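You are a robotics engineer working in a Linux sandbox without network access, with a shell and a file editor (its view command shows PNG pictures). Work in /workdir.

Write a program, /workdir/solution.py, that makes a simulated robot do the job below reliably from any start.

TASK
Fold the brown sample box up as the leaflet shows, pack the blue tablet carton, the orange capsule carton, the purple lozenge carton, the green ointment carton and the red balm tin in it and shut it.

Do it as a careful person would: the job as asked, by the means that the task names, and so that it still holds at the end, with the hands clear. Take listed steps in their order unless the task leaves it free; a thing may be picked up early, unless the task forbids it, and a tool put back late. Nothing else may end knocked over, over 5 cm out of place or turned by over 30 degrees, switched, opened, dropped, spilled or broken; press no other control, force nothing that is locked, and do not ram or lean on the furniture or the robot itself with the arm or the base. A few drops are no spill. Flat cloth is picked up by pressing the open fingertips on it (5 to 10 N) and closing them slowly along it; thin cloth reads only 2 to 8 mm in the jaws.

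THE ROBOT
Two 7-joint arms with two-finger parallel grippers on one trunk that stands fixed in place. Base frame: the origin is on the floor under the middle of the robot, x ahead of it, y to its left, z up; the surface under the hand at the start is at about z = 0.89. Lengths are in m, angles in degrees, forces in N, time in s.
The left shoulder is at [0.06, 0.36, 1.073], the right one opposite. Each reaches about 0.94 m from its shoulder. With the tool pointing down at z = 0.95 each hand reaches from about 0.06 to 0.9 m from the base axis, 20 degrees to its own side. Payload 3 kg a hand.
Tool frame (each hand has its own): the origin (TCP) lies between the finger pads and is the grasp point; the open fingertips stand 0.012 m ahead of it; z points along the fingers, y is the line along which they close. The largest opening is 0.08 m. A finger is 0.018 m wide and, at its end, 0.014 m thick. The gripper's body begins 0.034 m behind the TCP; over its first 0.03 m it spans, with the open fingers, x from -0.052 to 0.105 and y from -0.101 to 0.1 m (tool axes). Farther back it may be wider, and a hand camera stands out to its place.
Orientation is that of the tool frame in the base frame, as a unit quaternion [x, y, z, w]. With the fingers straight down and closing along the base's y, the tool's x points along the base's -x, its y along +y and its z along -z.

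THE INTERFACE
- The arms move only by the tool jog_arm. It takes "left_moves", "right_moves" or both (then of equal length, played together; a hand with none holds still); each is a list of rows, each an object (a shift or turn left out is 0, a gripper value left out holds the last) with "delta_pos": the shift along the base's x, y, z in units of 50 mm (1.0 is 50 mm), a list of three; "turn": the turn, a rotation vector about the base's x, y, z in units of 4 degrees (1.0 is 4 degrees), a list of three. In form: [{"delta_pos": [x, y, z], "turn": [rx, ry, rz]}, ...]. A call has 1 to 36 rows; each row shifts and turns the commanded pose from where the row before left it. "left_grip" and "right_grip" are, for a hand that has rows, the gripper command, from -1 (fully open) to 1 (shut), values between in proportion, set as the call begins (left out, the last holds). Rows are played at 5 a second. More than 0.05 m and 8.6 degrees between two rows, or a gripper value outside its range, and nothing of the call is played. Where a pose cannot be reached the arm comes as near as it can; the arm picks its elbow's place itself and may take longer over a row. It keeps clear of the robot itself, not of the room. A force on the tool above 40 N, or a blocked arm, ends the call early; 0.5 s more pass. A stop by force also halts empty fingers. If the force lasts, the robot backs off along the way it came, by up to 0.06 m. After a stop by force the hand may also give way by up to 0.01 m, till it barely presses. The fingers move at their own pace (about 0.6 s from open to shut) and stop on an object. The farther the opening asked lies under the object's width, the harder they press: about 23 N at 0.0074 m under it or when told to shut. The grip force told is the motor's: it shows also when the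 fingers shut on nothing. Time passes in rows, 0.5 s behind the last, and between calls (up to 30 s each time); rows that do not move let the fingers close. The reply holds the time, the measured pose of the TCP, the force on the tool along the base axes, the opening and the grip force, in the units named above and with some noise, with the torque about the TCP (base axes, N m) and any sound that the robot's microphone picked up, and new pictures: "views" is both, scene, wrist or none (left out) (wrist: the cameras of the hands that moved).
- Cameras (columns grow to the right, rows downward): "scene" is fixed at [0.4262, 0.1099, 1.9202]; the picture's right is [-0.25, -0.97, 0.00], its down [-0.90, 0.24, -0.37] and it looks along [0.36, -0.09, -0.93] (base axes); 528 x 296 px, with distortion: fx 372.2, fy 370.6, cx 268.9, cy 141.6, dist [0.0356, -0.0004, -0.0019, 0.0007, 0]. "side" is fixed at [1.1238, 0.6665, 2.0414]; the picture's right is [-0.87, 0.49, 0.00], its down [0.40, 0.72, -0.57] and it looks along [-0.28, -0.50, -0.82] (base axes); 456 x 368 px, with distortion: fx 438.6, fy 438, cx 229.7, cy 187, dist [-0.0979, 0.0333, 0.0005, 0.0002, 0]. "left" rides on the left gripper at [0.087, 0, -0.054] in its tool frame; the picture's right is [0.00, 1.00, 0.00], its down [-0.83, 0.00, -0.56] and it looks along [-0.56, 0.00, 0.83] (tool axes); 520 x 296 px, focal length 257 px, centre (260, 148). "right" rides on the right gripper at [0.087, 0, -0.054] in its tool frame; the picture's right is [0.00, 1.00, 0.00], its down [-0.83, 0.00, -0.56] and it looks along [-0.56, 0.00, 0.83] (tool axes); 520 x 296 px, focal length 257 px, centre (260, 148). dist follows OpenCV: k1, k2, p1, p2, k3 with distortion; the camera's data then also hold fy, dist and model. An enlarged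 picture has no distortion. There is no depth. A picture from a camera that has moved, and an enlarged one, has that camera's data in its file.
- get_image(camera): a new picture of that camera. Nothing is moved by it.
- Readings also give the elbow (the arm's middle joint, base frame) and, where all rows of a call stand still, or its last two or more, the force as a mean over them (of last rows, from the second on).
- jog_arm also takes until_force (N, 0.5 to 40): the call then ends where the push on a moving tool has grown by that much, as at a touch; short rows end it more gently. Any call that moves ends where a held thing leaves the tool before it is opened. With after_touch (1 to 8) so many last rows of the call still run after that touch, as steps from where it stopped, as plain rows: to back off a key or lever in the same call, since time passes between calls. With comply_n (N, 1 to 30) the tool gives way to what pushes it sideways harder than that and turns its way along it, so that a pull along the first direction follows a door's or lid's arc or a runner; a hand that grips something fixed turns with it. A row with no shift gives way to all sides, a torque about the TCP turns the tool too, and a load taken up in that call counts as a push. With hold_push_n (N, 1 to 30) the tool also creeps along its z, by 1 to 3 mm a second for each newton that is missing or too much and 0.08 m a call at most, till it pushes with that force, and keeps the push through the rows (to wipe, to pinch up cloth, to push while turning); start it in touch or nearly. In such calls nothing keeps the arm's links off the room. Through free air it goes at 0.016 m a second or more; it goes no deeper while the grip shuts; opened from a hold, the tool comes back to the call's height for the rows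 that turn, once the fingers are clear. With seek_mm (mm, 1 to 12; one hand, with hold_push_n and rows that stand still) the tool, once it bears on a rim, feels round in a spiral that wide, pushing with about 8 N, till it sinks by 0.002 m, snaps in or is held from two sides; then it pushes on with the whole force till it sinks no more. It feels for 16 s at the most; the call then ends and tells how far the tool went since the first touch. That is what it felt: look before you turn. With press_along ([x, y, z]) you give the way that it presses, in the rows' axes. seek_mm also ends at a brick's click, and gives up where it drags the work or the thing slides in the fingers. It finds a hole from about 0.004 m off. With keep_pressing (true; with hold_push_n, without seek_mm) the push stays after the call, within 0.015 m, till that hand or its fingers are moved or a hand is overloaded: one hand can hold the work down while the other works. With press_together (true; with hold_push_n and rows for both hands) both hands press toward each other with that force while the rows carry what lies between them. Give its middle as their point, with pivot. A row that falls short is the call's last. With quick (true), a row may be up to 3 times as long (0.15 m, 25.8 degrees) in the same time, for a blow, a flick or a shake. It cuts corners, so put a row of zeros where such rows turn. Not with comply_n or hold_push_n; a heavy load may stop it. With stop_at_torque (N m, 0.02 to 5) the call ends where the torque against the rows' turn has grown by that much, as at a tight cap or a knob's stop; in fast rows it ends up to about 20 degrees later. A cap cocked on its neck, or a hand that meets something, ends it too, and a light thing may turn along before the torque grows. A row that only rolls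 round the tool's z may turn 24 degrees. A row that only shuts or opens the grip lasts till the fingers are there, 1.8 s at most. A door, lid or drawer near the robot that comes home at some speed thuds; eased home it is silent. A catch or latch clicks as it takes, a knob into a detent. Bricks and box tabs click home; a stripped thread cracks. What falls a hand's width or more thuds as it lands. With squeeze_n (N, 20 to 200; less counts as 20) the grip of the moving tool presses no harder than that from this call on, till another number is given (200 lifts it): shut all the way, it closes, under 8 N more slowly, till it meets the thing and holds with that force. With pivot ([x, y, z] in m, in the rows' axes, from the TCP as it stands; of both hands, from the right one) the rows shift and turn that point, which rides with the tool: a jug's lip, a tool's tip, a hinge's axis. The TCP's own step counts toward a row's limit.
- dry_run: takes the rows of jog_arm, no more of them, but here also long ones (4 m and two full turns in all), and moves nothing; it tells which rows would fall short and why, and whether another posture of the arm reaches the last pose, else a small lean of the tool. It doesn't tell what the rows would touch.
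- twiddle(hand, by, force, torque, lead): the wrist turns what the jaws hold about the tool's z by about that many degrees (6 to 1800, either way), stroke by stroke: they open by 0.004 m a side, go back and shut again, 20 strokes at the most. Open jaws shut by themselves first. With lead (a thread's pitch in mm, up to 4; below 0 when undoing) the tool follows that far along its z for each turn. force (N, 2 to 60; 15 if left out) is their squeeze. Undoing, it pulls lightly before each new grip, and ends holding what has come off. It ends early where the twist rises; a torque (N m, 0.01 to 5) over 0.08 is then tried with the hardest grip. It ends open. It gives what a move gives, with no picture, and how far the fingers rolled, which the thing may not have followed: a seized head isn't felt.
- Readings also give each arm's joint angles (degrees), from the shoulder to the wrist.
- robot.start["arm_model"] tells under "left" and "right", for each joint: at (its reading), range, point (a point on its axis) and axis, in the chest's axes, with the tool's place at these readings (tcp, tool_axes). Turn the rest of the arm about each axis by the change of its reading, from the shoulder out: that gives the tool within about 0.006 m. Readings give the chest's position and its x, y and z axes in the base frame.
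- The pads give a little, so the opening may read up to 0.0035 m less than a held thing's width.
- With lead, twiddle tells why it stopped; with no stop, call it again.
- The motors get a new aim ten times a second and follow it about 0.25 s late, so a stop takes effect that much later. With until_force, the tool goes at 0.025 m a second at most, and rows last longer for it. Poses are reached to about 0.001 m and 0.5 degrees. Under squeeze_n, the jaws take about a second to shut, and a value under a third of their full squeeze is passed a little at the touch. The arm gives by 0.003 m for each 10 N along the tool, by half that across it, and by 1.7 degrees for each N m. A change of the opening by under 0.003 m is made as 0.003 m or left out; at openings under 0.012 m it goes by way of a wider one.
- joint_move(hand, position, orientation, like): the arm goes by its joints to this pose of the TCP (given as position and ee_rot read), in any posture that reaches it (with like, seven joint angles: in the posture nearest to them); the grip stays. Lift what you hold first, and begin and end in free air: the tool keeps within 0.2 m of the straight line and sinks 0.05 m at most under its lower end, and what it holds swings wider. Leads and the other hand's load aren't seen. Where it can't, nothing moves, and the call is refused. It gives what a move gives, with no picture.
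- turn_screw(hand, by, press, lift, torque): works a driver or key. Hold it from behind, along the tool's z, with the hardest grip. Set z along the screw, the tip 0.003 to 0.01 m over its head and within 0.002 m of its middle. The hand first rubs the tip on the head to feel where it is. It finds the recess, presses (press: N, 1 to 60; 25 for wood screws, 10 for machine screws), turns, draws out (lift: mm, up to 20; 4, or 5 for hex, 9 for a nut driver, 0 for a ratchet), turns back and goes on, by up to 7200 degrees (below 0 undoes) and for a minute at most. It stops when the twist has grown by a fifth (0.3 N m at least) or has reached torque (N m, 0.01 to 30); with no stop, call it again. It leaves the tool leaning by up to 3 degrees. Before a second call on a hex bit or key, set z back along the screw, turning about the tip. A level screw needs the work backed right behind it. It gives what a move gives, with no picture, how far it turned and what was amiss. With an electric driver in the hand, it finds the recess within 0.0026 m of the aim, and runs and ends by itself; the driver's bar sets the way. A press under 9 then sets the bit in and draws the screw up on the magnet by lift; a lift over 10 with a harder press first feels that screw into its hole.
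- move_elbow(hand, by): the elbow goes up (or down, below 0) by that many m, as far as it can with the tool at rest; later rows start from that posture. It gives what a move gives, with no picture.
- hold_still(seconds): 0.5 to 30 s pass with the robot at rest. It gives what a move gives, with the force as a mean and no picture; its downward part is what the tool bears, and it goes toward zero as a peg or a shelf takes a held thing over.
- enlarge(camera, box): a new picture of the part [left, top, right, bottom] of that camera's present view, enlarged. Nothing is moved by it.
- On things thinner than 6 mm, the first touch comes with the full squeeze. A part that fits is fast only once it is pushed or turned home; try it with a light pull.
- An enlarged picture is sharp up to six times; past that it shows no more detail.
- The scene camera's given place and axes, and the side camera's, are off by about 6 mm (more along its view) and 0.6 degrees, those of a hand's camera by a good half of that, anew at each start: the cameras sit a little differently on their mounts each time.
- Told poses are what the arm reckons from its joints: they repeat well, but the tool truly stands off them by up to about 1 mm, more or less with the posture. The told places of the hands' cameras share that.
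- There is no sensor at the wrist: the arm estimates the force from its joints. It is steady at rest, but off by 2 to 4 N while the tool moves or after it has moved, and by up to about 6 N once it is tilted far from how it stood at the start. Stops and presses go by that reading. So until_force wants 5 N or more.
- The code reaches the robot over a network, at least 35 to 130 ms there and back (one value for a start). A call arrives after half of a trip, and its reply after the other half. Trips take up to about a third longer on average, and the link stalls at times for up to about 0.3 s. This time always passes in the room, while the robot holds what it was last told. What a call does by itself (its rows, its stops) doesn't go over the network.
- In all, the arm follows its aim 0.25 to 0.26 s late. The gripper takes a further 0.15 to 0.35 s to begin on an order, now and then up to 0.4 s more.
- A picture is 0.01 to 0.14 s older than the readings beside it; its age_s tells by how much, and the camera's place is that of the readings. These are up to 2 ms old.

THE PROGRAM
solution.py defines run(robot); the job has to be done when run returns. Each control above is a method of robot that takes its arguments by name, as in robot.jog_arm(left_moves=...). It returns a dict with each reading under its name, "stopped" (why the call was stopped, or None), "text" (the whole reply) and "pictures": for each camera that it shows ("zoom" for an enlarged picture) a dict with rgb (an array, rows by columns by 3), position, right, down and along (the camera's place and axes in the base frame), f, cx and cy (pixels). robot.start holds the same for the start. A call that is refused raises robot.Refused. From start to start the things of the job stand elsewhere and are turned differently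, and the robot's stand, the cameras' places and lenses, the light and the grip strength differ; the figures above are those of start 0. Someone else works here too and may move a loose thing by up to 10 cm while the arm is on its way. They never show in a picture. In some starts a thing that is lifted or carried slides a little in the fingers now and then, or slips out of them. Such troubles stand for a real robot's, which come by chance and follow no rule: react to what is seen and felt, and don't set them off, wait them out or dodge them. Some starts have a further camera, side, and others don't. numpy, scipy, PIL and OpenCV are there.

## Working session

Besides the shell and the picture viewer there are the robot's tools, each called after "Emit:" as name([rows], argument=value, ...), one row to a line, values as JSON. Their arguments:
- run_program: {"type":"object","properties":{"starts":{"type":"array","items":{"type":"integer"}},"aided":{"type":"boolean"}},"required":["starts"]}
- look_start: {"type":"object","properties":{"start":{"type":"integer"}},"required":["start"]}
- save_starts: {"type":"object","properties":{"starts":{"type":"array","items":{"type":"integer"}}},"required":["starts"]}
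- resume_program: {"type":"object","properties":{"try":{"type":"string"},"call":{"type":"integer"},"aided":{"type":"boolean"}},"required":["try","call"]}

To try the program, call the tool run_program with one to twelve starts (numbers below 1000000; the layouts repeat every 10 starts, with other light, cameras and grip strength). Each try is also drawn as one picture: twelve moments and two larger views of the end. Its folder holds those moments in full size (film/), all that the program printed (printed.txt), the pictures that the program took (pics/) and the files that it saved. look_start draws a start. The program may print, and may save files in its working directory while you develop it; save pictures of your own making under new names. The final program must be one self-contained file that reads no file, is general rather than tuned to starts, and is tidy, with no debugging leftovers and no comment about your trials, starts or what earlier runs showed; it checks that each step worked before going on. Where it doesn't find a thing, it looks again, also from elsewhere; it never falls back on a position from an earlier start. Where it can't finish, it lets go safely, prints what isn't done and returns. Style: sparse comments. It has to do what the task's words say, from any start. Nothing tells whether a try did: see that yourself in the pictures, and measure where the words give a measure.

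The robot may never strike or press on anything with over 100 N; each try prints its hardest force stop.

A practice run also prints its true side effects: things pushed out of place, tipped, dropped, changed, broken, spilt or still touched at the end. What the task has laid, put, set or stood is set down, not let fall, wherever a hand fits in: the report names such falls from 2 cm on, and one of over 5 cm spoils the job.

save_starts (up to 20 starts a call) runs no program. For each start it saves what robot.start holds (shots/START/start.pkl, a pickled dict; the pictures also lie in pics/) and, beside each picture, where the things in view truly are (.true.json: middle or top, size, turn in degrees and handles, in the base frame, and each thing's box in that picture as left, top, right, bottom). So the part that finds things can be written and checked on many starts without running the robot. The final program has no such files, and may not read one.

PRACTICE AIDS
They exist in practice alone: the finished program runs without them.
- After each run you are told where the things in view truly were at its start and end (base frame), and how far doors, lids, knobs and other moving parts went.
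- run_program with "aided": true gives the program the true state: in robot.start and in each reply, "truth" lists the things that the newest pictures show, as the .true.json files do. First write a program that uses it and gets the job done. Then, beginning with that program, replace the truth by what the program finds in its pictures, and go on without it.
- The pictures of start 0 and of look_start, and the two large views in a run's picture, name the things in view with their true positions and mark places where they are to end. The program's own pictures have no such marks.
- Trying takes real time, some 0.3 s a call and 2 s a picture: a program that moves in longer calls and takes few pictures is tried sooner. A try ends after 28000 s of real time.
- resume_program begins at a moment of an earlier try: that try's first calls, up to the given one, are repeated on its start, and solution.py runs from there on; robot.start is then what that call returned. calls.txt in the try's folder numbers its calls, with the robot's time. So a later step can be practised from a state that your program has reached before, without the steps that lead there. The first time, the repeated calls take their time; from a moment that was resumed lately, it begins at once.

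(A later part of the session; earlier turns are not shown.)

```bash
cd /workdir; cat -n src/50_fold.py
```

```text
     1	
     2	
     3	# ------------------------------------------------------------------ folding
     4	
     5	WORK = Place(0.62, 0.04, 0)
     6	LID_WORK = Place(0.625, -0.08, 0)
     7	
     8	
     9	def lid_axes(angle):
    10	    """The lid's hinge, its direction and its outward normal when it has been pushed up by that angle."""
    11	    back = min(angle * 0.92, 90)
    12	    hinge = HALF_V * V + 1.5 * W + WALL * (cos(back) * V + sin(back) * W)
    13	    return hinge, cos(angle) * V + sin(angle) * W, sin(angle) * V - cos(angle) * W
    14	
    15	
    16	class Folding(Looking):
    17	    def pressing(self, hand, pose, depth):
    18	        """The pose pushed into the table; the arm gives outward under load, which is offset here."""
    19	        p, R = pose
    20	        return p - (W * depth + outward(hand, p) * 0.15 * max(depth, 0)) / 1000, R
    21	
    22	    def press(self, hand, pose_at, force):
    23	        """Press with about that force. Gives the depth that it took."""
    24	        rig = self.rig
    25	        rig.move(hand, [pose_at(-6)], step=20)
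    26	        free = rig.force(hand)[2]
    27	        rig.move(hand, [pose_at(9)], step=5)
    28	        depth = np.clip(9 * force / max(rig.force(hand)[2] - free, 1), 9, 16)
    29	        rig.move(hand, [pose_at(depth)], step=5)
    30	        return depth
    31	
    32	    def hold(self, spot, hand, pose, gap):
    33	        """Bring the hand to its pose and pin the card down with the other one's fingertips."""
    34	        helper, (u, v, R) = other(hand), spot
    35	
    36	        def pinning(depth):
    37	            return self.pressing(helper, self.box.tip(np.array([u, v, 2 + 9 * abs(R[2, 0])]), R), depth)
    38	
    39	        waiting = np.maximum(pose[0], [-1, -1, TABLE + 0.1]), pose[1]
    40	        self.approach({hand: waiting, helper: pinning(-40)}, {hand: gap, helper: 70})
    41	        self.press(helper, pinning, 25)
    42	        self.rig.move(hand, [pose])
    43	
    44	    def let_go(self, hand):
    45	        self.rig.move(hand, [self.rig.shifted(hand, 12 * W)], step=8)
    46	        self.rig.move(hand, [self.rig.shifted(hand, 25 * W - 60 * self.rig.goal[hand][1][:, 2])])
    47	
    48	    def pinch(self, hand, thickness):
    49	        if abs(self.rig.grip(hand, 0) - thickness) > 0.4 * thickness + 0.6:
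    50	            raise Trouble('the wall is not between the fingers')
    51	
    52	    def release(self, hand):
    53	        self.rig.grip(hand, 30)
    54	        self.rig.move(hand, [self.rig.shifted(hand, 60 * W)], step=20)
    55	
    56	    def slide(self, place):
    57	        """Slide the box there by a wall that stands."""
    58	        if self.box.angles['front'] > 70:
    59	            held, thickness = (np.array([0, -70.5, 25]), aim(-W, -U)), 9.3
    60	        else:
    61	            held, thickness = (np.array([-HALF_U, -10, 25]), aim(-W, -V)), 2.7
    62	        self.approach({'right': self.box.tip(held[0] + 45 * W, held[1])}, {'right': 38}, self.clearance())
    63	        self.rig.move('right', [self.box.tip(*held)], step=20)
    64	        self.pinch('right', thickness)
    65	        self.rig.move('right', [place.tip(*held)], step=11, swing=2)
    66	        self.box = self.box.at(place)
    67	        self.release('right')
    68	
    69	    def bring(self, place):
    70	        self.repeat(lambda: self.slide(place), lambda: self.box.near(place, 25, 8))
    71	
    72	    def fold_panel(self, name, hand, at, camera, over, spot):
    73	        """Lift a flat panel by its edge, fold it over to the angle `over` and let the crease set."""
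    74	        rig, box = self.rig, self.box
    75	        _, out, distance, _ = box.PANELS[name]
    76	        length = WALL if 'side' in name else 40
    77	        hinge = out * distance + at * abs(np.cross(out, W))
    78	        heel_at = length + 4 - 80
    79	
    80	        def rolled(roll):
    81	            return aim(sin(roll) * out - cos(roll) * W, camera)
    82	
    83	        def across(roll):
    84	            return cos(roll) * out + sin(roll) * W
    85	
    86	        def heel(roll, gap, depth):
    87	            mid = hinge + out * heel_at + W * (3 + max(0, 12 * sin(roll))) + across(roll) * gap / 2
    88	            return self.pressing(hand, box.tip(mid, rolled(roll + 0.5 * (depth > 5))), depth)
    89	
    90	        def toe(s, w, roll=-3):
    91	            return box.tip(hinge + out * s + W * w - across(roll) * 40, rolled(roll))
    92	
    93	        def face(angle, r):
    94	            return np.array([r * cos(angle) + 1.5 * sin(angle), 1.5 + r * sin(angle) - 1.5 * cos(angle)])
    95	
    96	        def span(angle):
    97	            roll = 0
    98	            for _ in range(12):
    99	                d = face(angle, length) - [heel_at, 3 + max(0, 12 * sin(roll))]
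   100	                roll = np.degrees(np.arctan2(d[1], d[0])) - 0.25
   101	            return roll, np.linalg.norm(d)
   102	
   103	        passes = (7, 4.2, 37), (15, 10, 82)
   104	        if box.angles[name] > 18:
   105	            self.hold(spot, hand, toe(length + 7, length + 12), 80)
   106	            passes = passes[1:]
   107	        else:
   108	            # One finger presses inside the crease, the other grips the cut edge, and the hand rolls.
   109	            self.hold(spot, hand, heel(-1.8, 80, -30), 80)
   110	            press = self.press(hand, lambda depth: heel(-1.8, 80, depth), 21)
   111	            rig.move(hand, [heel(-1.8, 74, press)], 62, squeeze_n=20)
   112	            gap = rig.grip(hand, 62, 20) + 1
   113	            error = (box.local(rig.pose(hand)[0]) - hinge) @ out + gap / 2 - length
   114	            if gap < 64.5 or abs(error) > 6:
   115	                raise Trouble(f'the edge of the {name} is not where it was seen')
   116	            felt = hinge + out * error
   117	            hinge, heel_at = hinge + out * (heel_at + 37 + gap / 2 - length), length - gap
   118	            roll, gap = span(25)
   119	            rig.move(hand, [heel(*span(a), press) for a in range(5, 26, 5)], gap - 7)
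   120	            rig.move(hand, [heel(roll, gap, 4), heel(roll, gap, -4)], step=6)
   121	            rig.move(hand, [heel(roll, 76, -4)] * 2, 80)
   122	            hinge = felt
   123	            rig.sync(hand)
   124	        # The edge now stands clear of the table, and the pad carries it on round.
   125	        for start, below, stop in passes:
   126	            rig.move(hand, [toe(length + 7, 14), toe(length + 6, face(start, length)[1] - below)], step=12)
   127	            rig.move(hand, [toe(*face(a, length) - [3, below]) for a in np.arange(start, stop + 1, 5)], step=5)
   128	        rig.move(hand, [toe(*face(a, length - 12)) for a in np.linspace(90, over, 10)], step=5)
   129	        rig.wait(10)
   130	        rig.move(hand, [toe(*face(a, length - 12)) for a in np.linspace(over, 80, 6)]
   131	                 + [toe(length / 2, length - 10), toe(length / 2, length + 25)], step=15)
   132	        box.angles[name] = 0.61 * over - 6
   133	        self.let_go(other(hand))
   134	
   135	    def crease(self, name, least, *how):
   136	        self.repeat(lambda: self.fold_panel(name, *how), lambda: self.box.angles[name] > least, name)
   137	
   138	    def fold_sides(self):
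   139	        self.crease('near side', 70, 'right', 12, -V, 148, (25, 108, leaning('left', 25, -1)))
   140	        self.bring(WORK)
   141	        self.crease('far side', 70, 'left', -12, V, 148, (-25, -108, leaning('right', 25, -1)))
   142	
   143	    def turn_ears(self, hand, ears):
   144	        rig, box, end = self.rig, self.box, SIDE[hand]
   145	
   146	        def swung(ear, angle, w=22):
   147	            side = -1 if 'near' in ear else 1
   148	            along = cos(angle) * end * V - sin(angle) * side * U
   149	            return box.tip(np.array([side * HALF_U, end * 70.5, w]) + 41 * along, aim(-W, along))
   150	
   151	        ears = [ear for ear in ears if box.angles[ear] < 75]
   152	        self.hold((0, -end * 163 + 11, leaning(other(hand), 45)), hand, swung(ears[0], 0, 80), 44)
   153	        for ear in ears:
   154	            start = np.clip(box.angles[ear], 0, 50)
   155	            rig.travel({hand: swung(ear, start)}, {hand: 44 if start < 5 else 60}, clear=80)
   156	            self.pinch(hand, 2.7)
   157	            box.angles[ear] = max(start, 25)
   158	            rig.move(hand, [swung(ear, a) for a in np.linspace(start, 144, 20)[1:]])
   159	            rig.wait(10)
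   160	            if rig.opening(hand) < 1.2:
   161	                raise Trouble(f'the {ear} slipped out')
   162	            rig.move(hand, [swung(ear, a) for a in np.linspace(144, 85, 9)[1:]])
   163	            rig.grip(hand, 20)
   164	            box.angles[ear] = 85
   165	            rig.move(hand, [rig.shifted(hand, 55 * W)], step=20)
   166	        self.let_go(other(hand))
   167	
   168	    def fold_ears(self):
   169	        for hand, end in (('left', 'back'), ('right', 'front')):
   170	            ears = f'near {end} ear', f'far {end} ear'
   171	            self.bring(WORK)
   172	            self.repeat(lambda: self.turn_ears(hand, ears), lambda: min(self.box.angles[ear] for ear in ears) > 75, *ears)
   173	
   174	    def roll_front_wall(self):
   175	        """Tip the box to get a finger under the front wall, roll that over the ears and pinch it home."""
   176	        self.bring(WORK)
   177	        rig, box = self.rig, self.box
   178	        held = aim(-sin(20) * V - cos(20) * W, V)
   179	
   180	        def holding(pitch, depth=0):
   181	            R = turn(U, -pitch)
   182	            p = R @ np.array([-HALF_U, 20 - HALF_V, 27]) + HALF_V * V
   183	            return self.pressing('left', box.tip(p, R @ held), depth)
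   184	
   185	        def low(v):
   186	            return box.tip(np.array([-77, v, 9]), leaning('right', 50))
   187	
   188	        def outside(u, wall, top, inner, r):
   189	            p, angle = np.array([u, -HALF_V, 1.5]), 0
   190	            for bend, length in ((wall, WALL), (top, 7), (inner, r)):
   191	                angle += bend
   192	                p = p + length * (sin(angle) * W - cos(angle) * V)
   193	            return p, -sin(angle) * V - cos(angle) * W
   194	
   195	        def pushing(angle, off=0):
   196	            past = max(angle - 90, 0)
   197	            p, back = outside(-77, angle - past, 0.75 * past, 0.25 * past, 33)
   198	            R = leaning('right', 50)
   199	            return box.tip(p + back * (1.5 + off + 9 * abs(back @ R[:, 0])), R)
   200	
   201	        def astride(inner_pad):
   202	            return box.tip(np.asarray(inner_pad) - 23 * V, aim(-W, -U))
   203	
   204	        def nudging(wall, top, inner, off=0):
   205	            p, back = outside(48, wall, top, inner, 38)
   206	            return astride(p + back * (1.5 + off) - 14 * V)
   207	
   208	        def propping(wall, tilt, gap, off=0):
   209	            """The outer fingertip behind the wall, the inner one raised over its rolled edge."""
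   210	            p, back = outside(48, wall, 0, 0, -16)
   211	            R = aim(sin(tilt) * V - cos(tilt) * W, -U)
   212	            return box.tip(p + 3 * back - off * V + gap / 2 * (cos(tilt) * V + sin(tilt) * W), R)
   213	
   214	        self.approach({'left': holding(0, -42), 'right': low(-200)}, {'left': 36, 'right': 0}, clear=80)
   215	        rig.move('left', [holding(0)], step=20)
   216	        self.pinch('left', 2.7)
   217	        if box.angles['front'] < 25:
   218	            rig.move('left', [holding(a) for a in (3, 6, 9)])
   219	            rig.move('right', [low(-164)], step=10)
   220	            rig.go({'left': [holding(a) for a in (6, 3, 0)], 'right': [pushing(a) for a in (13, 17, 22)]})
   221	        rig.move('left', [holding(0, 8)], step=4)
   222	        if box.angles['inner'] < 25:
   223	            rig.move('right', [pushing(a) for a in range(25, 201, 5)])
   224	            box.angles.update(front=50, top=54, inner=5)
   225	            rig.wait(6)
   226	            rig.move('right', [pushing(a) for a in np.linspace(200, 80, 9)[1:]] + [pushing(80, 35)])
   227	            rig.travel({'right': nudging(45, 45, 8, 12)}, {'right': 46}, clear=120)
   228	            rig.move('right', [nudging(a, 50, 8) for a in range(45, 91, 5)], step=6)
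   229	            rig.move('right', [nudging(90, 65, 10), astride([48, -41, 52])], step=4)
   230	        else:
   231	            rig.travel({'right': propping(45, 35, 64, 16)}, {'right': 64}, clear=120)
   232	            rig.move('right', [propping(a, 35, 64) for a in range(45, 91, 5)], step=6)
   233	            rig.move('right', [propping(90, 35, 41)] * 2 + [propping(90, a, 41) for a in range(30, -1, -5)], 41)
   234	        box.angles.update(front=51, top=56, inner=52)
   235	        self.lock_tabs()
   236	        box.angles.update(front=90, top=90, inner=90)
   237	        rig.move('left', [holding(0)], step=4)
   238	        rig.go({h: [rig.goal[h]] for h in HANDS}, dict.fromkeys(HANDS, 30), squeeze_n=200)
   239	        rig.go({h: [rig.shifted(h, 70 * W)] for h in HANDS}, step=20)
   240	
   241	    def lock_tabs(self):
   242	        """Swing the inner wall down between the fingers, then push it into the slots with a light grip."""
   243	        rig = self.rig
   244	
   245	        def astride(gap, w):
   246	            return self.box.tip(np.array([48, gap / 2 - 77 + 1.5 * (gap < 12), w]), aim(-W, -U))
   247	
   248	        rig.move('right', [astride(41, 32)], 41, step=4, squeeze_n=200)
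   249	        rig.clicks = 0
   250	        for gap, w in ((40, 24), (36, 16), (33, 10.5), (29, 7), (23, 7)):
   251	            rig.move('right', [astride(gap, w)] * 2, gap)
   252	        for push in (14, 16, 18):
   253	            rig.move('right', [astride(16, 7)] * 2, 16, squeeze_n=200)
   254	            rig.move('right', [astride(10, 7)] * 2, 0)
   255	            rig.grip('right', 0, 20)
   256	            rig.move('right', [astride(10, 7 - push)] * 2, step=2)
   257	            rig.move('right', [astride(10, 6)], step=5)
   258	            if rig.clicks >= 2:
   259	                return
   260	        raise Trouble('the tabs did not click into their slots')
   261	
   262	    def seat_front_wall(self):
   263	        def above(depth):
   264	            return self.pressing('right', self.box.tip(np.array([0, -64, 50]), aim(-W, -V)), depth)
   265	
   266	        self.box.angles.update(front=90, top=90, inner=90)
   267	        self.approach({'right': above(-20)}, {'right': 70}, clear=80)
   268	        self.rig.move('right', [above(-4), above(15)], step=4)
   269	        self.rig.wait(1)
   270	        self.rig.move('right', [above(-5), above(-40)], step=10)
   271	        self.slide(LID_WORK)
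   272	
   273	    def fold_front_wall(self):
   274	        def stands():
   275	            return self.box.angles['front'] > 70
   276	
   277	        self.repeat(lambda: self.seat_front_wall() if stands() else self.roll_front_wall(),
   278	                    lambda: stands() and self.box.near(LID_WORK, 25, 8), 'front', tries=7)
   279	
   280	    def wall_grip(self, pitch=0, depth=0):
   281	        """The right hand astride the front wall, with the box tipped toward it."""
   282	        R = turn(U, pitch)
   283	        return self.pressing('right', self.box.tip(R @ np.array([-45, 5, 25]) - 75.5 * V, R @ aim(-W, -U)), depth)
   284	
   285	    def hold_wall(self, pose, gap):
   286	        """Bring the left hand to its pose and take the front wall with the right one."""
   287	        self.approach({'right': self.wall_grip(0, -45), 'left': pose}, {'right': 36, 'left': gap}, self.clearance())
   288	        self.rig.move('right', [self.wall_grip()], step=20)
   289	        self.pinch('right', 9.3)
   290	
   291	    def push_lid_up(self, place, seconds, fully):
   292	        """Get a finger behind the lid and push it up; if `fully`, on till the back wall meets the sides."""
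   293	        rig, box = self.rig, self.box
   294	        length, first = 138 if box.angles['flap'] > 25 else 177, max(box.lid() - 5, 16)
   295	
   296	        def low(out):
   297	            return box.tip(np.array([-45, 121 + length + out, 10]), leaning('left', 50))
   298	
   299	        def behind(angle, down=0):
   300	            """At the lid's edge, or that share of the way down to its hinge."""
   301	            hinge, along, out = lid_axes(angle)
   302	            R = leaning('left', 50 + 12 * down)
   303	            inset = np.interp(angle, (13, 45), (6, 23))
   304	            if angle < 40:
   305	                return box.tip(hinge - 45 * U + length * along + 1.5 * out - 9 * R[:, 0] + inset * R[:, 2], R)
   306	            return box.tip(hinge - 45 * U + (length - inset) * (1 - down) * along + out * (1.5 + 9 * abs(out @ R[:, 0])), R)
   307	
   308	        if first > 16:
   309	            p, R = behind(first)
   310	            self.hold_wall((p + 0.05 * box.axes[:, 1], R), 0)
   311	        else:
   312	            # Tipping the box lifts the lid's edge off the table.
   313	            self.hold_wall(low(46), 0)
   314	            rig.move('right', [self.wall_grip(a) for a in (2, 4, 6)])
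   315	            rig.move('left', [low(-5)], step=10)
   316	            rig.go({'right': [self.wall_grip(a) for a in (4, 2, 0)], 'left': [behind(a) for a in (9, 11, 13)]})
   317	        sliding = [behind(100, down) for down in np.linspace(0, 1, 15)] * fully
   318	        rig.move('right', [self.wall_grip(0, 6)], step=3)
   319	        rig.move('left', [behind(a) for a in np.arange(100, first, -3)[::-1]] + sliding, step=12)
   320	        rig.wait(seconds)
   321	        rig.move('left', sliding[::-2] + [behind(a) for a in range(96, 39, -4)])
   322	        box.angles.update(back=48 if fully else 40, lid=9)
   323	        rig.move('left', [rig.shifted('left', 70 * V)])
   324	        rig.travel({'left': (np.array([0.55, 0.4, 1.12]), leaning('left', 30))}, clear=130)
   325	        rig.move('right', [self.wall_grip()], step=3)
   326	        self.box = box.at(place)
   327	        rig.move('right', [self.wall_grip()], step=10, swing=2)
   328	        self.release('right')
   329	
   330	    def press_lid_back(self):
   331	        rig, box = self.rig, self.box
   332	
   333	        def against(angle, off=0):
   334	            hinge, along, out = lid_axes(angle)
   335	            return box.tip(hinge + (45 + angle) * along - (1.5 + off + 9 * sin(angle)) * out, leaning('left', 0))
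   336	
   337	        self.hold_wall(against(box.lid(), 25), 70)
   338	        rig.move('right', [self.wall_grip(0, 6)], step=3)
   339	        rig.move('left', [against(a) for a in np.linspace(box.lid(), 0, 12)] + [against(0, -4)], step=10)
   340	        rig.wait(12)
   341	        box.angles.update(back=3, lid=1)
   342	        rig.move('left', [against(0, 70)], step=10)
   343	        rig.move('right', [self.wall_grip()], step=3)
   344	        self.release('right')
   345	
   346	    def fold_back_wall(self):
   347	        self.repeat(lambda: self.push_lid_up(LID_WORK, 1, True), lambda: self.box.lid() > 30, 'back', 'lid')
   348	
   349	    def fold_lid(self):
   350	        """The flap and the wings need the table behind them, so the lid is laid back for them."""
   351	        self.repeat(self.press_lid_back, lambda: self.box.lid() < 14, 'back', 'lid')
   352	        self.bring(LID_WORK)
   353	        self.crease('flap', 40, 'left', 45, U, 100, (-60, 195, aim(U - W, U)))
   354	        for name, u in (('near wing', 25), ('far wing', -25)):
   355	            self.bring(LID_WORK)
   356	            self.crease(name, 84, 'left', 223, V, 157, (u, 140, leaning('right', 25, -1)))
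   357	        self.bring(LID_WORK)
   358	        self.repeat(lambda: self.push_lid_up(WORK, 7, False), lambda: self.box.lid() > 42, 'back', 'lid')
   359	
   360	    def tuck_lid_in(self):
   361	        """The left hand cups the lid and backs the box while the right one tucks the flap in."""
   362	        rig, box, R = self.rig, self.box, leaning('right', 62)
   363	        # Sliding up a stiff lid would tip the box; behind a slack one the back wall leans, so the hand goes lower.
   364	        nearest = np.interp(box.angles['lid'], (30, 45), (72, 60))
   365	
   366	        def ahead(v, w):
   367	            """The right fingertips in front of the box, with their upper edge at v, w."""
   368	            return box.tip(np.array([0, v, w]) - 9 * R[:, 0], R)
   369	
   370	        def pinning(depth):
   371	            return self.pressing('right', ahead(-70.5 + 18 * cos(62), 50 + 18 * sin(62)), depth)
   372	
   373	        def cupping(angle, back=0):
   374	            """One finger on the lid; late in the swing the other one holds the back wall upright."""
   375	            tilt = np.interp(angle, (132, 155, 165, 180), (55, 33, 27, 17))
   376	            forward = sin(tilt) * W - cos(tilt) * V
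   377	            hinge, along, out = lid_axes(angle)
   378	            p = hinge + np.interp(angle, (70, 110), (115, nearest)) * along
   379	            p = p + out * (1.5 + 7 * abs(out @ forward)) - 43 * forward
   380	            heel = (p - 36 * forward) @ V - HALF_V - 1.5
   381	            p = p - along * np.interp(angle, (124, 132), (0, heel)) / min(along @ V, -0.5)
   382	            return box.tip(p + back * V, aim(-sin(tilt) * V - cos(tilt) * W, -U))
   383	
   384	        def tucking(lid, flap, give):
   385	            hinge, along, _ = lid_axes(lid)
   386	            _, down, out = lid_axes(lid + flap)
   387	            p = hinge + (138 - give) * along + 1.5 * out
   388	            p = p + 40 * down + 11 * R[:, 0] if lid + flap < 242 else p + 29 * down
   389	            return ahead(*p[1:])
   390	
   391	        self.approach({'right': ahead(-110, 90), 'left': cupping(52, back=45)}, {'right': 50, 'left': 72}, clear=130)
   392	        rig.move('right', [pinning(-20)], step=20)
   393	        self.press('right', pinning, 15)
   394	        rig.move('left', [cupping(a) for a in range(51, 151, 3)], step=12)
   395	        box.angles.update(back=50, lid=30)
   396	        rig.wait(5)
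   397	        if rig.force('right')[2] < 8:
   398	            raise Trouble('the box slid away under the lid')
   399	        rig.move('right', [pinning(-6)], step=4)
   400	        rig.move('right', [ahead(-110, 78), tucking(156, 53, -20)], step=12)
   401	        rig.move('left', [cupping(a) for a in range(152, 159, 2)])
   402	        for flap, give in ((53, 0), (55, 4), (65, 5), (75, 5), (85, 5), (95, 5), (105, 5), (110, 5)):
   403	            rig.move('right', [tucking(156.5, flap, give)], step=3)
   404	        rig.go({'left': [cupping(a) for a in (160, 162, 164)],
   405	                'right': [tucking(157.5, 110, 5), tucking(158.5, 109, 5), tucking(159.5, 108, 5)]})
   406	        for a in (167, 170, 173):
   407	            rig.move('left', [cupping(a)], step=2)
   408	        for _ in range(3):
   409	            rig.move('right', [rig.shifted('right', -5 * V)], step=2)
   410	        rig.move('right', [ahead(-130, 80)], step=8)
   411	        rig.move('left', [cupping(a) for a in (177, 180)], step=3)
   412	        rig.wait(10)
   413	        box.angles.update(back=88, lid=92, flap=88)
   414	        rig.grip('left', 80)
   415	        self.let_go('left')
   416	
   417	    def close_lid(self):
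   418	        self.repeat(lambda: self.push_lid_up(WORK, 7, True), lambda: self.box.lid() > 44, 'back', 'lid')
   419	        self.bring(WORK)
   420	        self.tuck_lid_in()
   421	
   422	    def shut_lid(self):
   423	        self.repeat(self.close_lid, lambda: self.box.lid() > 174, 'back', 'lid', 'flap')
```

```bash
cd /workdir; cat src/60_pack.py src/70_run.py src/aid.py
```

```text
# ------------------------------------------------------------------ packing

STAGES = {'purple': (0.8, 0.54), 'green': (0.69, 0.44)}
STAGE = 0.78, -0.115
LEANS = {'left': (0, *range(15, 56, 5)), 'right': (0, 15, -15, 20, -20, 25, 30)}
CARRY = 59


class Packing(Folding):
    def __init__(self, robot):
        super().__init__(robot)
        self.samples = samples()

    def grip_for(self, item, short=0):
        """The plainest grip that the arm reaches and the hand has room for."""
        ways = [(0, 0), (90, 0), (45, 0), (135, 0)] if item.round else [(0, 0), (0, 0.33), (0, -0.33), (90, 0)]
        grips = [Grip(item, lean, turned, part, play) for lean in LEANS[item.hand] for turned, part in ways for play in (16, 9)
                 if not (turned and (item.pitch or item.lying[0] > 74))]
        grips = [grip for grip in grips if self.rig.stretch(item.hand, grip.short(0)) < REACH]
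        if not grips:
            raise Trouble(f'the {item.name} is out of reach')
        things = np.vstack([self.box.edges()] + [each.points() for each in self.samples if each.place and each is not item])
        return min(grips, key=lambda grip: grip.hits(things, short) + (abs(grip.lean) - abs(grips[0].lean)) / 10)

    def hover(self, item):
        """Bring the open hand over the sample, following it until it is seen right below."""
        there = False
        for _ in range(5):
            grip, before = self.grip_for(item, 70), item.place
            self.rig.travel({item.hand: grip.short(70)}, {item.hand: grip.gap}, self.clearance(110))
            if not self.sight(item, [self.view(item.hand)], lambda place: place.near(before, 130, 360)):
                if there:
                    return
                self.find(item)
                there = item.place.near(before, 15, 10)
            elif item.place.near(before, 15, 10):
                return
        raise Trouble(f'the {item.name} is not where it seems to be')

    def locate(self, item):
        if item.upset:
            self.inspect(item)
        if not item.upset:
            item.upset = True
            self.hover(item)

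    def step_over(self, hand, pose, gap):
        """Straight there if the wrist has little to turn, else by way of a safe height."""
        little = np.trace(pose[1].T @ self.rig.goal[hand][1]) > 1 + 2 * cos(25)
        self.rig.travel({hand: pose}, {hand: gap}, 0 if little else self.clearance(110))

    def take(self, item, grip):
        rig, hand = self.rig, item.hand
        item.seen, item.upset = False, True
        self.step_over(hand, grip.short(70), grip.gap)
        rig.move(hand, [grip.short(25)], step=20)
        rig.move(hand, [grip.short(0)], step=5, until_force=8)
        if rig.pose(hand)[0][2] > grip.short(5)[0][2] or not -4 < rig.grip(hand, 0, 25) - grip.width < 2.5:
            raise Trouble(f'the {item.name} is not between the fingers')
        item.dropped = True
        lifted = rig.shifted(hand, 25 * W - 15 * sin(grip.lean) * grip.place.axes[:, 0])
        rig.move(hand, [rig.within_reach(hand, lifted)], step=10, holding=True)

    def way(self, item, start, end):
        """The places to pass: square over a wall, and for the left hand round the far side of the lid."""
        def rank(place):
            return -999 if self.box.holds(place) else SIDE[item.hand] * self.box.local(place.origin)[1]

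        u, v, _ = item.spots[0]
        stops = [(175, 300), (175, 70), (148, v)] if item.hand == 'left' else [(u, -125)]
        stops = [Place(*self.box.point([*stop, 0])[:2], self.box.yaw + item.heading) for stop in stops]
        low, high = sorted((rank(start), rank(end)))
        return sorted((stop for stop in stops if low < rank(stop) < high and self.box.walled()),
                      key=rank, reverse=bool(rank(start) > rank(end))) + [end]

    def carry(self, item, grip, start, end):
        """The hand passes the box upright, which tilts a sample that it took at a lean."""
        rig, level = self.rig, CARRY + 70 * abs(sin(grip.lean)) if self.box.walled() else 25
        for place in self.way(item, start, end):
            try:
                path = rig.route(item.hand, grip.pose(place, level, grip.lean * (place is end)), level + grip.bite + 12)
                rig.move(item.hand, path, step=25, holding=True)
            finally:
                p, R = rig.pose(item.hand)
                item.place = Place(*(p + grip.offset * R[:, 0] / 1000)[:2], place.yaw)
            if rig.opening(item.hand) < grip.width - 6:
                raise Slipped(f'the {item.name} slipped out')

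    def set_down(self, item, grip, place, level, lean=0):
        rig, hand = self.rig, item.hand
        rig.move(hand, [grip.pose(place, level + 12, lean)], step=10, holding=True)
        rig.move(hand, [grip.pose(place, level - 2 + min(4 - grip.bite, -4), lean)], step=2, holding=True,
                 until_force=10 if item.pitch else 5)
        rig.grip(hand, grip.width + 5)
        item.place, item.level, item.dropped = place, level, False
        rig.move(hand, [rig.within_reach(hand, rig.shifted(hand, 45 * W))], step=10)

    def stage(self, item):
        return Place(*STAGES.get(item.colour, STAGE), item.heading)

    def bring_near(self, item, grip):
        """What lies tilted, hemmed in or far away is first laid where an upright hand can take it."""
        upset, stage = item.upset, self.stage(item)
        level = np.clip(grip.lean - (item.pitch + 110) % 180 + 110, -20, max(grip.lean, 40))
        lean = next((lean for lean in np.linspace(level, grip.lean, 8)
                     if self.rig.stretch(item.hand, grip.pose(stage, 15, lean)) < REACH), grip.lean)
        self.take(item, grip)
        self.carry(item, grip, grip.place, stage)
        self.set_down(item, grip, stage, 0, lean)
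        item.upset = upset

    def fetch(self, item):
        self.locate(item)
        if not self.staged(item):
            self.bring_near(item, self.grip_for(item))
            self.locate(item)

    def staged(self, item):
        return item.seen and item.place.near(self.stage(item), 30, 360)

    def lay_out(self):
        """Find the samples, and fetch those that the raised lid would put out of reach."""
        self.calibrate()
        views = []
        for item in sorted(self.samples, key=lambda item: item.hand, reverse=True):
            if not self.sight(item, views, lambda place: place.origin[1] * SIDE[item.hand] > 0):
                views = self.find(item)
        for item in self.samples:
            if item.hand == 'left':
                self.repeat(lambda: self.fetch(item), lambda: self.staged(item), tries=7)

    def put_in(self, item, grip):
        rig, hand, box = self.rig, item.hand, self.box
        upset, stage = item.upset, self.stage(item)
        lowered, laid = (Place(*box.point(spot)[:2], box.yaw + item.heading) for spot in item.spots[:2])
        self.take(item, grip)
        self.carry(item, grip, grip.place, lowered)
        try:
            self.confirm(hand)
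            touched = rig.move(hand, [grip.pose(place, 8) for place in (lowered, laid)], step=5, until_force=7, holding=True)
            if touched and rig.pose(hand)[0][2] > grip.pose(laid, 14)[0][2]:
                raise Trouble(f'something is in the way of the {item.name}')
        except Slipped:
            raise
        except Trouble:
            self.carry(item, grip, lowered, stage)
            self.set_down(item, grip, stage, 0)
            raise
        self.set_down(item, grip, laid, 3)
        item.upset = upset

    def push(self, item, start, end):
        rig, hand, box = self.rig, item.hand, self.box
        way, R = unit(end - start), aim(-W, turn(W, item.heading) @ U)
        reach = (item.lying[0] / 2 + 9) * abs(way @ R[:, 0]) + (item.lying[1] / 2 + 12) * abs(way @ R[:, 1])
        behind = start - (reach + 6) * way
        item.place, item.seen = Place(*box.point(end)[:2], item.place.yaw), False
        self.step_over(hand, box.tip(behind + 50 * W, R), 0)
        rig.move(hand, [box.tip(behind + 22 * W, R)], step=10)
        rig.move(hand, [box.tip(behind + 6 * W, R), box.tip(end - reach * way + 6 * W, R),
                        box.tip(end - (reach + 5) * way + 6 * W, R)], step=4, until_force=7)
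        rig.move(hand, [rig.shifted(hand, 45 * W)], step=15)

    def lies(self, item, low, high):
        """Whether it was laid flat and square in the box with its middle between those spots."""
        p = self.box.local(item.place.origin)[:2]
        square = item.round or abs((item.place.yaw - self.box.yaw - item.heading + 90) % 180 - 90) < 12
        return (square and not item.pitch and not item.dropped and item.level < 9
                and all(p > np.minimum(low, high)[:2] - item.slack) and all(p < np.maximum(low, high)[:2] + item.slack))

    def in_place(self, item):
        return self.lies(item, item.spots[2], item.spots[2])

    def clear_of_lid(self, item):
        u, v, w = self.box.local(item.points()).T
        return max(abs(u)) < 89 and -61 < min(v) and max(v) < 73 and max(w) < 47

    def stow(self, item, good):
        _, laid, end = item.spots
        self.locate(item)
        if good(item):
            return
        if not self.lies(item, laid, end):
            if not self.grip_for(item).plain:
                self.bring_near(item, self.grip_for(item))
                self.locate(item)
            if not self.grip_for(item).plain:
                return
            self.put_in(item, self.grip_for(item))
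            self.locate(item)
        for axis in (V, U):
            start = self.box.local(item.place.origin) + 3 * W
            if self.lies(item, laid, end) and (end - start) @ axis * np.sign((end - laid) @ axis) > 2.5:
                self.push(item, start, start + axis * (end - start))
        self.rig.move(item.hand, [self.rig.shifted(item.hand, 50 * W)], step=20)

    def stowed(self, item, good):
        return (item.seen or not item.upset and self.sight(item, self.views[1:], self.box.holds)) and good(item)

    def pack(self):
        """Each in turn, and then all once more to see that the lid will clear them."""
        for good, item in itertools.product((self.in_place, self.clear_of_lid), self.samples):
            self.bring(WORK)
            item.seen = False
            try:
                self.repeat(lambda: self.stow(item, good), lambda: self.stowed(item, good), tries=7)
            except Trouble:
                self.inspect(item)
                if not self.box.holds(item.place):
                    raise Trouble(f'the {item.name} is not in the box')


def run(robot):
    job = Packing(robot)
    steps = [('finding the things', job.lay_out), ('the side walls', job.fold_sides), ('the ears', job.fold_ears),
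             ('the front wall', job.fold_front_wall), ('the back wall', job.fold_back_wall),
             ("the lid's flap and wings", job.fold_lid), ('packing', job.pack), ('shutting the lid', job.shut_lid)]
    for i, (_, step) in enumerate(steps):
        try:
            step()
        except (Trouble, robot.Refused) as trouble:
            job.back_off()
            print(f'Stopped: {trouble}. Not done: ' + ', '.join(name for name, _ in steps[i:]) + '.')
            return
    print('The box is folded, packed and shut.')


# ---------------------------------------------------------------- dev only
import sys as _sys, pickle as _pickle
np.set_printoptions(suppress=True,precision=4,linewidth=200)
_SH={'left side':'near side','right side':'far side','left front ear':'near front ear','right front ear':'far front ear','left back ear':'near back ear','right back ear':'far back ear','front wall':'front','wall top':'top','inner wall':'inner','back wall':'back','lid':'lid','lid flap':'flap','left lid wing':'near wing','right lid wing':'far wing'}
_ab=lambda k:''.join(w[0] for w in k.split()) if ' ' in k else k
PROBE=False; _J=[None]; _T={}; _F=open('log.txt','w',buffering=1); _print=print; _N=[0]; _ALL=[]
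def L(*a): _print(*a,file=_F)
def print(*a): _print(*a); L('#####',*a)
def _who():
    f=_sys._getframe(2); out=[]
    while f and len(out)<2:
        n=f.f_code.co_name
        if n not in('g','survey','go','move','grip','travel','wait','view','<lambda>','<listcomp>','<dictcomp>','views_from','repeat','w'): out.append('%s:%d'%(n,f.f_lineno))
        f=f.f_back
    return '<'.join(out)
class Ears:
    def __init__(s,r):
        s._r=r; s.start=dict(r.start); s.Refused=r.Refused; s.start.setdefault('arm_model',{h:{'point':[[0.06,0.36*SIDE[h],0]]} for h in HANDS})
    def __getattr__(s,n):
        f=getattr(s._r,n)
        def g(**k):
            o=f(**k); _N[0]+=1; box=_J[0].box
            t='%d t=%.0f %s'%(_N[0],o.get('clock',0),_who())
            if n=='get_image':
                T={x['name'].replace('brown sample box ',''):x for x in o.get('truth') or []}; _T.update(T); _ALL.append((_N[0],k['camera'],T))
                t+=' PIC '+k['camera']+' '+' '.join('%s=%.0f'%(_ab(_SH[x]),T[x]['now']) for x in _SH if x in T and abs(T[x]['now'])>1)
                if 'brown sample box' in T: b=T['brown sample box']; t+=' BOX %s %.0f'%(box.local(b['centre'])[:2].round(1),b['yaw']-box.yaw)+(' TILT %s'%b['tilt'] if b['tilt'] else '')
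                for it in _J[0].samples:
                    if it.name in T: x=T[it.name]; t+=' %s%s%.0f'%(it.colour[:3],box.local(x['centre']).round().astype(int),x['yaw'])+('T%s'%x['tilt'] if x['tilt'] else '')
            else:
                for h in HANDS:
                    if n!='jog_arm' or h+'_moves' in k:
                        R=Rotation.from_quat(o[h+'_ee_rot']).as_matrix()
                        t+=' | %s %s F%s o%.1f g%.0f'%(h[0].upper(),box.local(o[h+'_position']+0.012*R[:,2]).round(1),(np.array(o[h+'_contact_force'])@box.axes).round().astype(int),o[h+'_opening']*1000,o[h+'_grip_force'])
            if 'park' in t: t+=' J '+' '.join(str(np.round(o[h+'_joint angles']).astype(int)) for h in HANDS)+' '+n
            if n=='jog_arm' and PROBE:
                a,b=(np.array(o[h+'_position']) for h in HANDS)
                if max(a[2],b[2])<1.03 and np.linalg.norm(a-b)<0.22:
                    for d in (-box.axes[:,1],unit((b-a)*[1,1,0])):
                        x=s._r.dry_run(left_moves=[{'delta_pos':(d*0.08).tolist()}]*7)['text']; _N[0]+=1
                        m=re.search(r'row (\d+): the arm would meet',x); t+=' M%s'%(int(m.group(1))*4-4 if m else '+')
            L(t)
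            for l in o.get('text','').split('\n'):
                if n!='get_image' and l.strip() and not l.startswith(('left_','right_','clock','chest','truth','stops so far')) and 'joints allow' not in l and 'as was asked' not in l: L('   !',l[:250])
            return o
        return g
_init=Looking.__init__
def _i(s,r): _J[0]=s; _init(s,Ears(r))
Looking.__init__=_i
def _wrap(cls,name,after):
    f=getattr(cls,name)
    def w(s,*a,**k):
        r=f(s,*a,**k); after(s,r,*a); return r
    setattr(cls,name,w)
def _looked(s,r,*a):
    b=_T.get('brown sample box')
    L('LOOK',s.box.origin[:2],'%.1f'%s.box.yaw,'true at',b and (s.box.local(b['centre'])[:2].round(1),round(b['yaw']-s.box.yaw,1)),' '.join('%s=%.0f'%(_ab(k),v) for k,v in s.box.angles.items() if abs(v)>1))
    _pickle.dump((_N[0],[*s.box.origin[:2],s.box.yaw],s.box.angles,{h:(c.white,c.error) for h,c in s.cameras.items()},[(it.place and [*it.place.origin[:2],it.place.yaw],it.level) for it in s.samples]),open('state_%04d.pkl'%_N[0],'wb'))
    _pickle.dump(_ALL,open('truth.pkl','wb'))
_wrap(Looking,'look',_looked)
_wrap(Looking,'calibrate',lambda s,r:(L('CAL',[(c.white.round(3),c.error.round(2)) for c in s.cameras.values()]),_looked(s,r)))
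_wrap(Looking,'settle',lambda s,r,*a:L('   settle %.2f'%r[0]))
_wrap(Box,'overhang',lambda s,r,v:L('   overhang n=%d beyond=%.2f on=%.2f'%(len(r),np.mean(r>7) if len(r) else 0,np.mean(abs(r)<7) if len(r) else 0)))
def _seen(s,r,it,*a):
    t=_T.get(it.name)
    L('   SIGHT',it.colour,r,r and (it.place.origin[:2].round(3),round(it.place.yaw),it.level),r and t and ('true at',it.place.local(t['centre'])[:2].round(1),round((t['yaw']-it.place.yaw+90)%180-90)),_SC[:]); _SC.clear()
_wrap(Looking,'sight',_seen)
def _posed(s,r,views,box):
    t=_T.get(s.name); sc,mid,ax=r
    L('   POSED',s.colour,'%.2f'%sc,mid.round(1),'x',ax[:,0].round(2),'z',ax[:,2].round(2),'TRUE',t and (box.local(t['centre']).round(1),round(t['yaw']-box.yaw),t['tilt']))
    _pickle.dump((_N[0],s.name,[*s.place.origin[:2],s.place.yaw],[*box.origin[:2],box.yaw],box.angles,{h:(c.white,c.error) for h,c in _J[0].cameras.items()},t),open('posed_%04d.pkl'%_N[0],'wb'))
_wrap(Sample,'posed',_posed)
_wrap(Sample,'settle',lambda s,r,*a:L('   LAID',s.colour,s.place.origin[:2].round(3),round(s.place.yaw),'level %.1f pitch %.0f'%(s.level,s.pitch),s.lying,'upset',s.upset))
_SC=[]; _sg=Sample.sightings
def _s(s,v):
    for r in _sg(s,v): _SC.append(round(float(r[0]),2)); yield r
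Sample.sightings=_s
def restore(job,state):
    n,b,angles,cams,items=state; _N[0]=n
    job.box=Box(*b,angles)
    for h,(w,e) in cams.items(): job.cameras[h].white,job.cameras[h].error=np.array(w),np.array(e)
    for it,(p,l) in zip(job.samples,items): it.place,it.level=p and Place(*p),l
```

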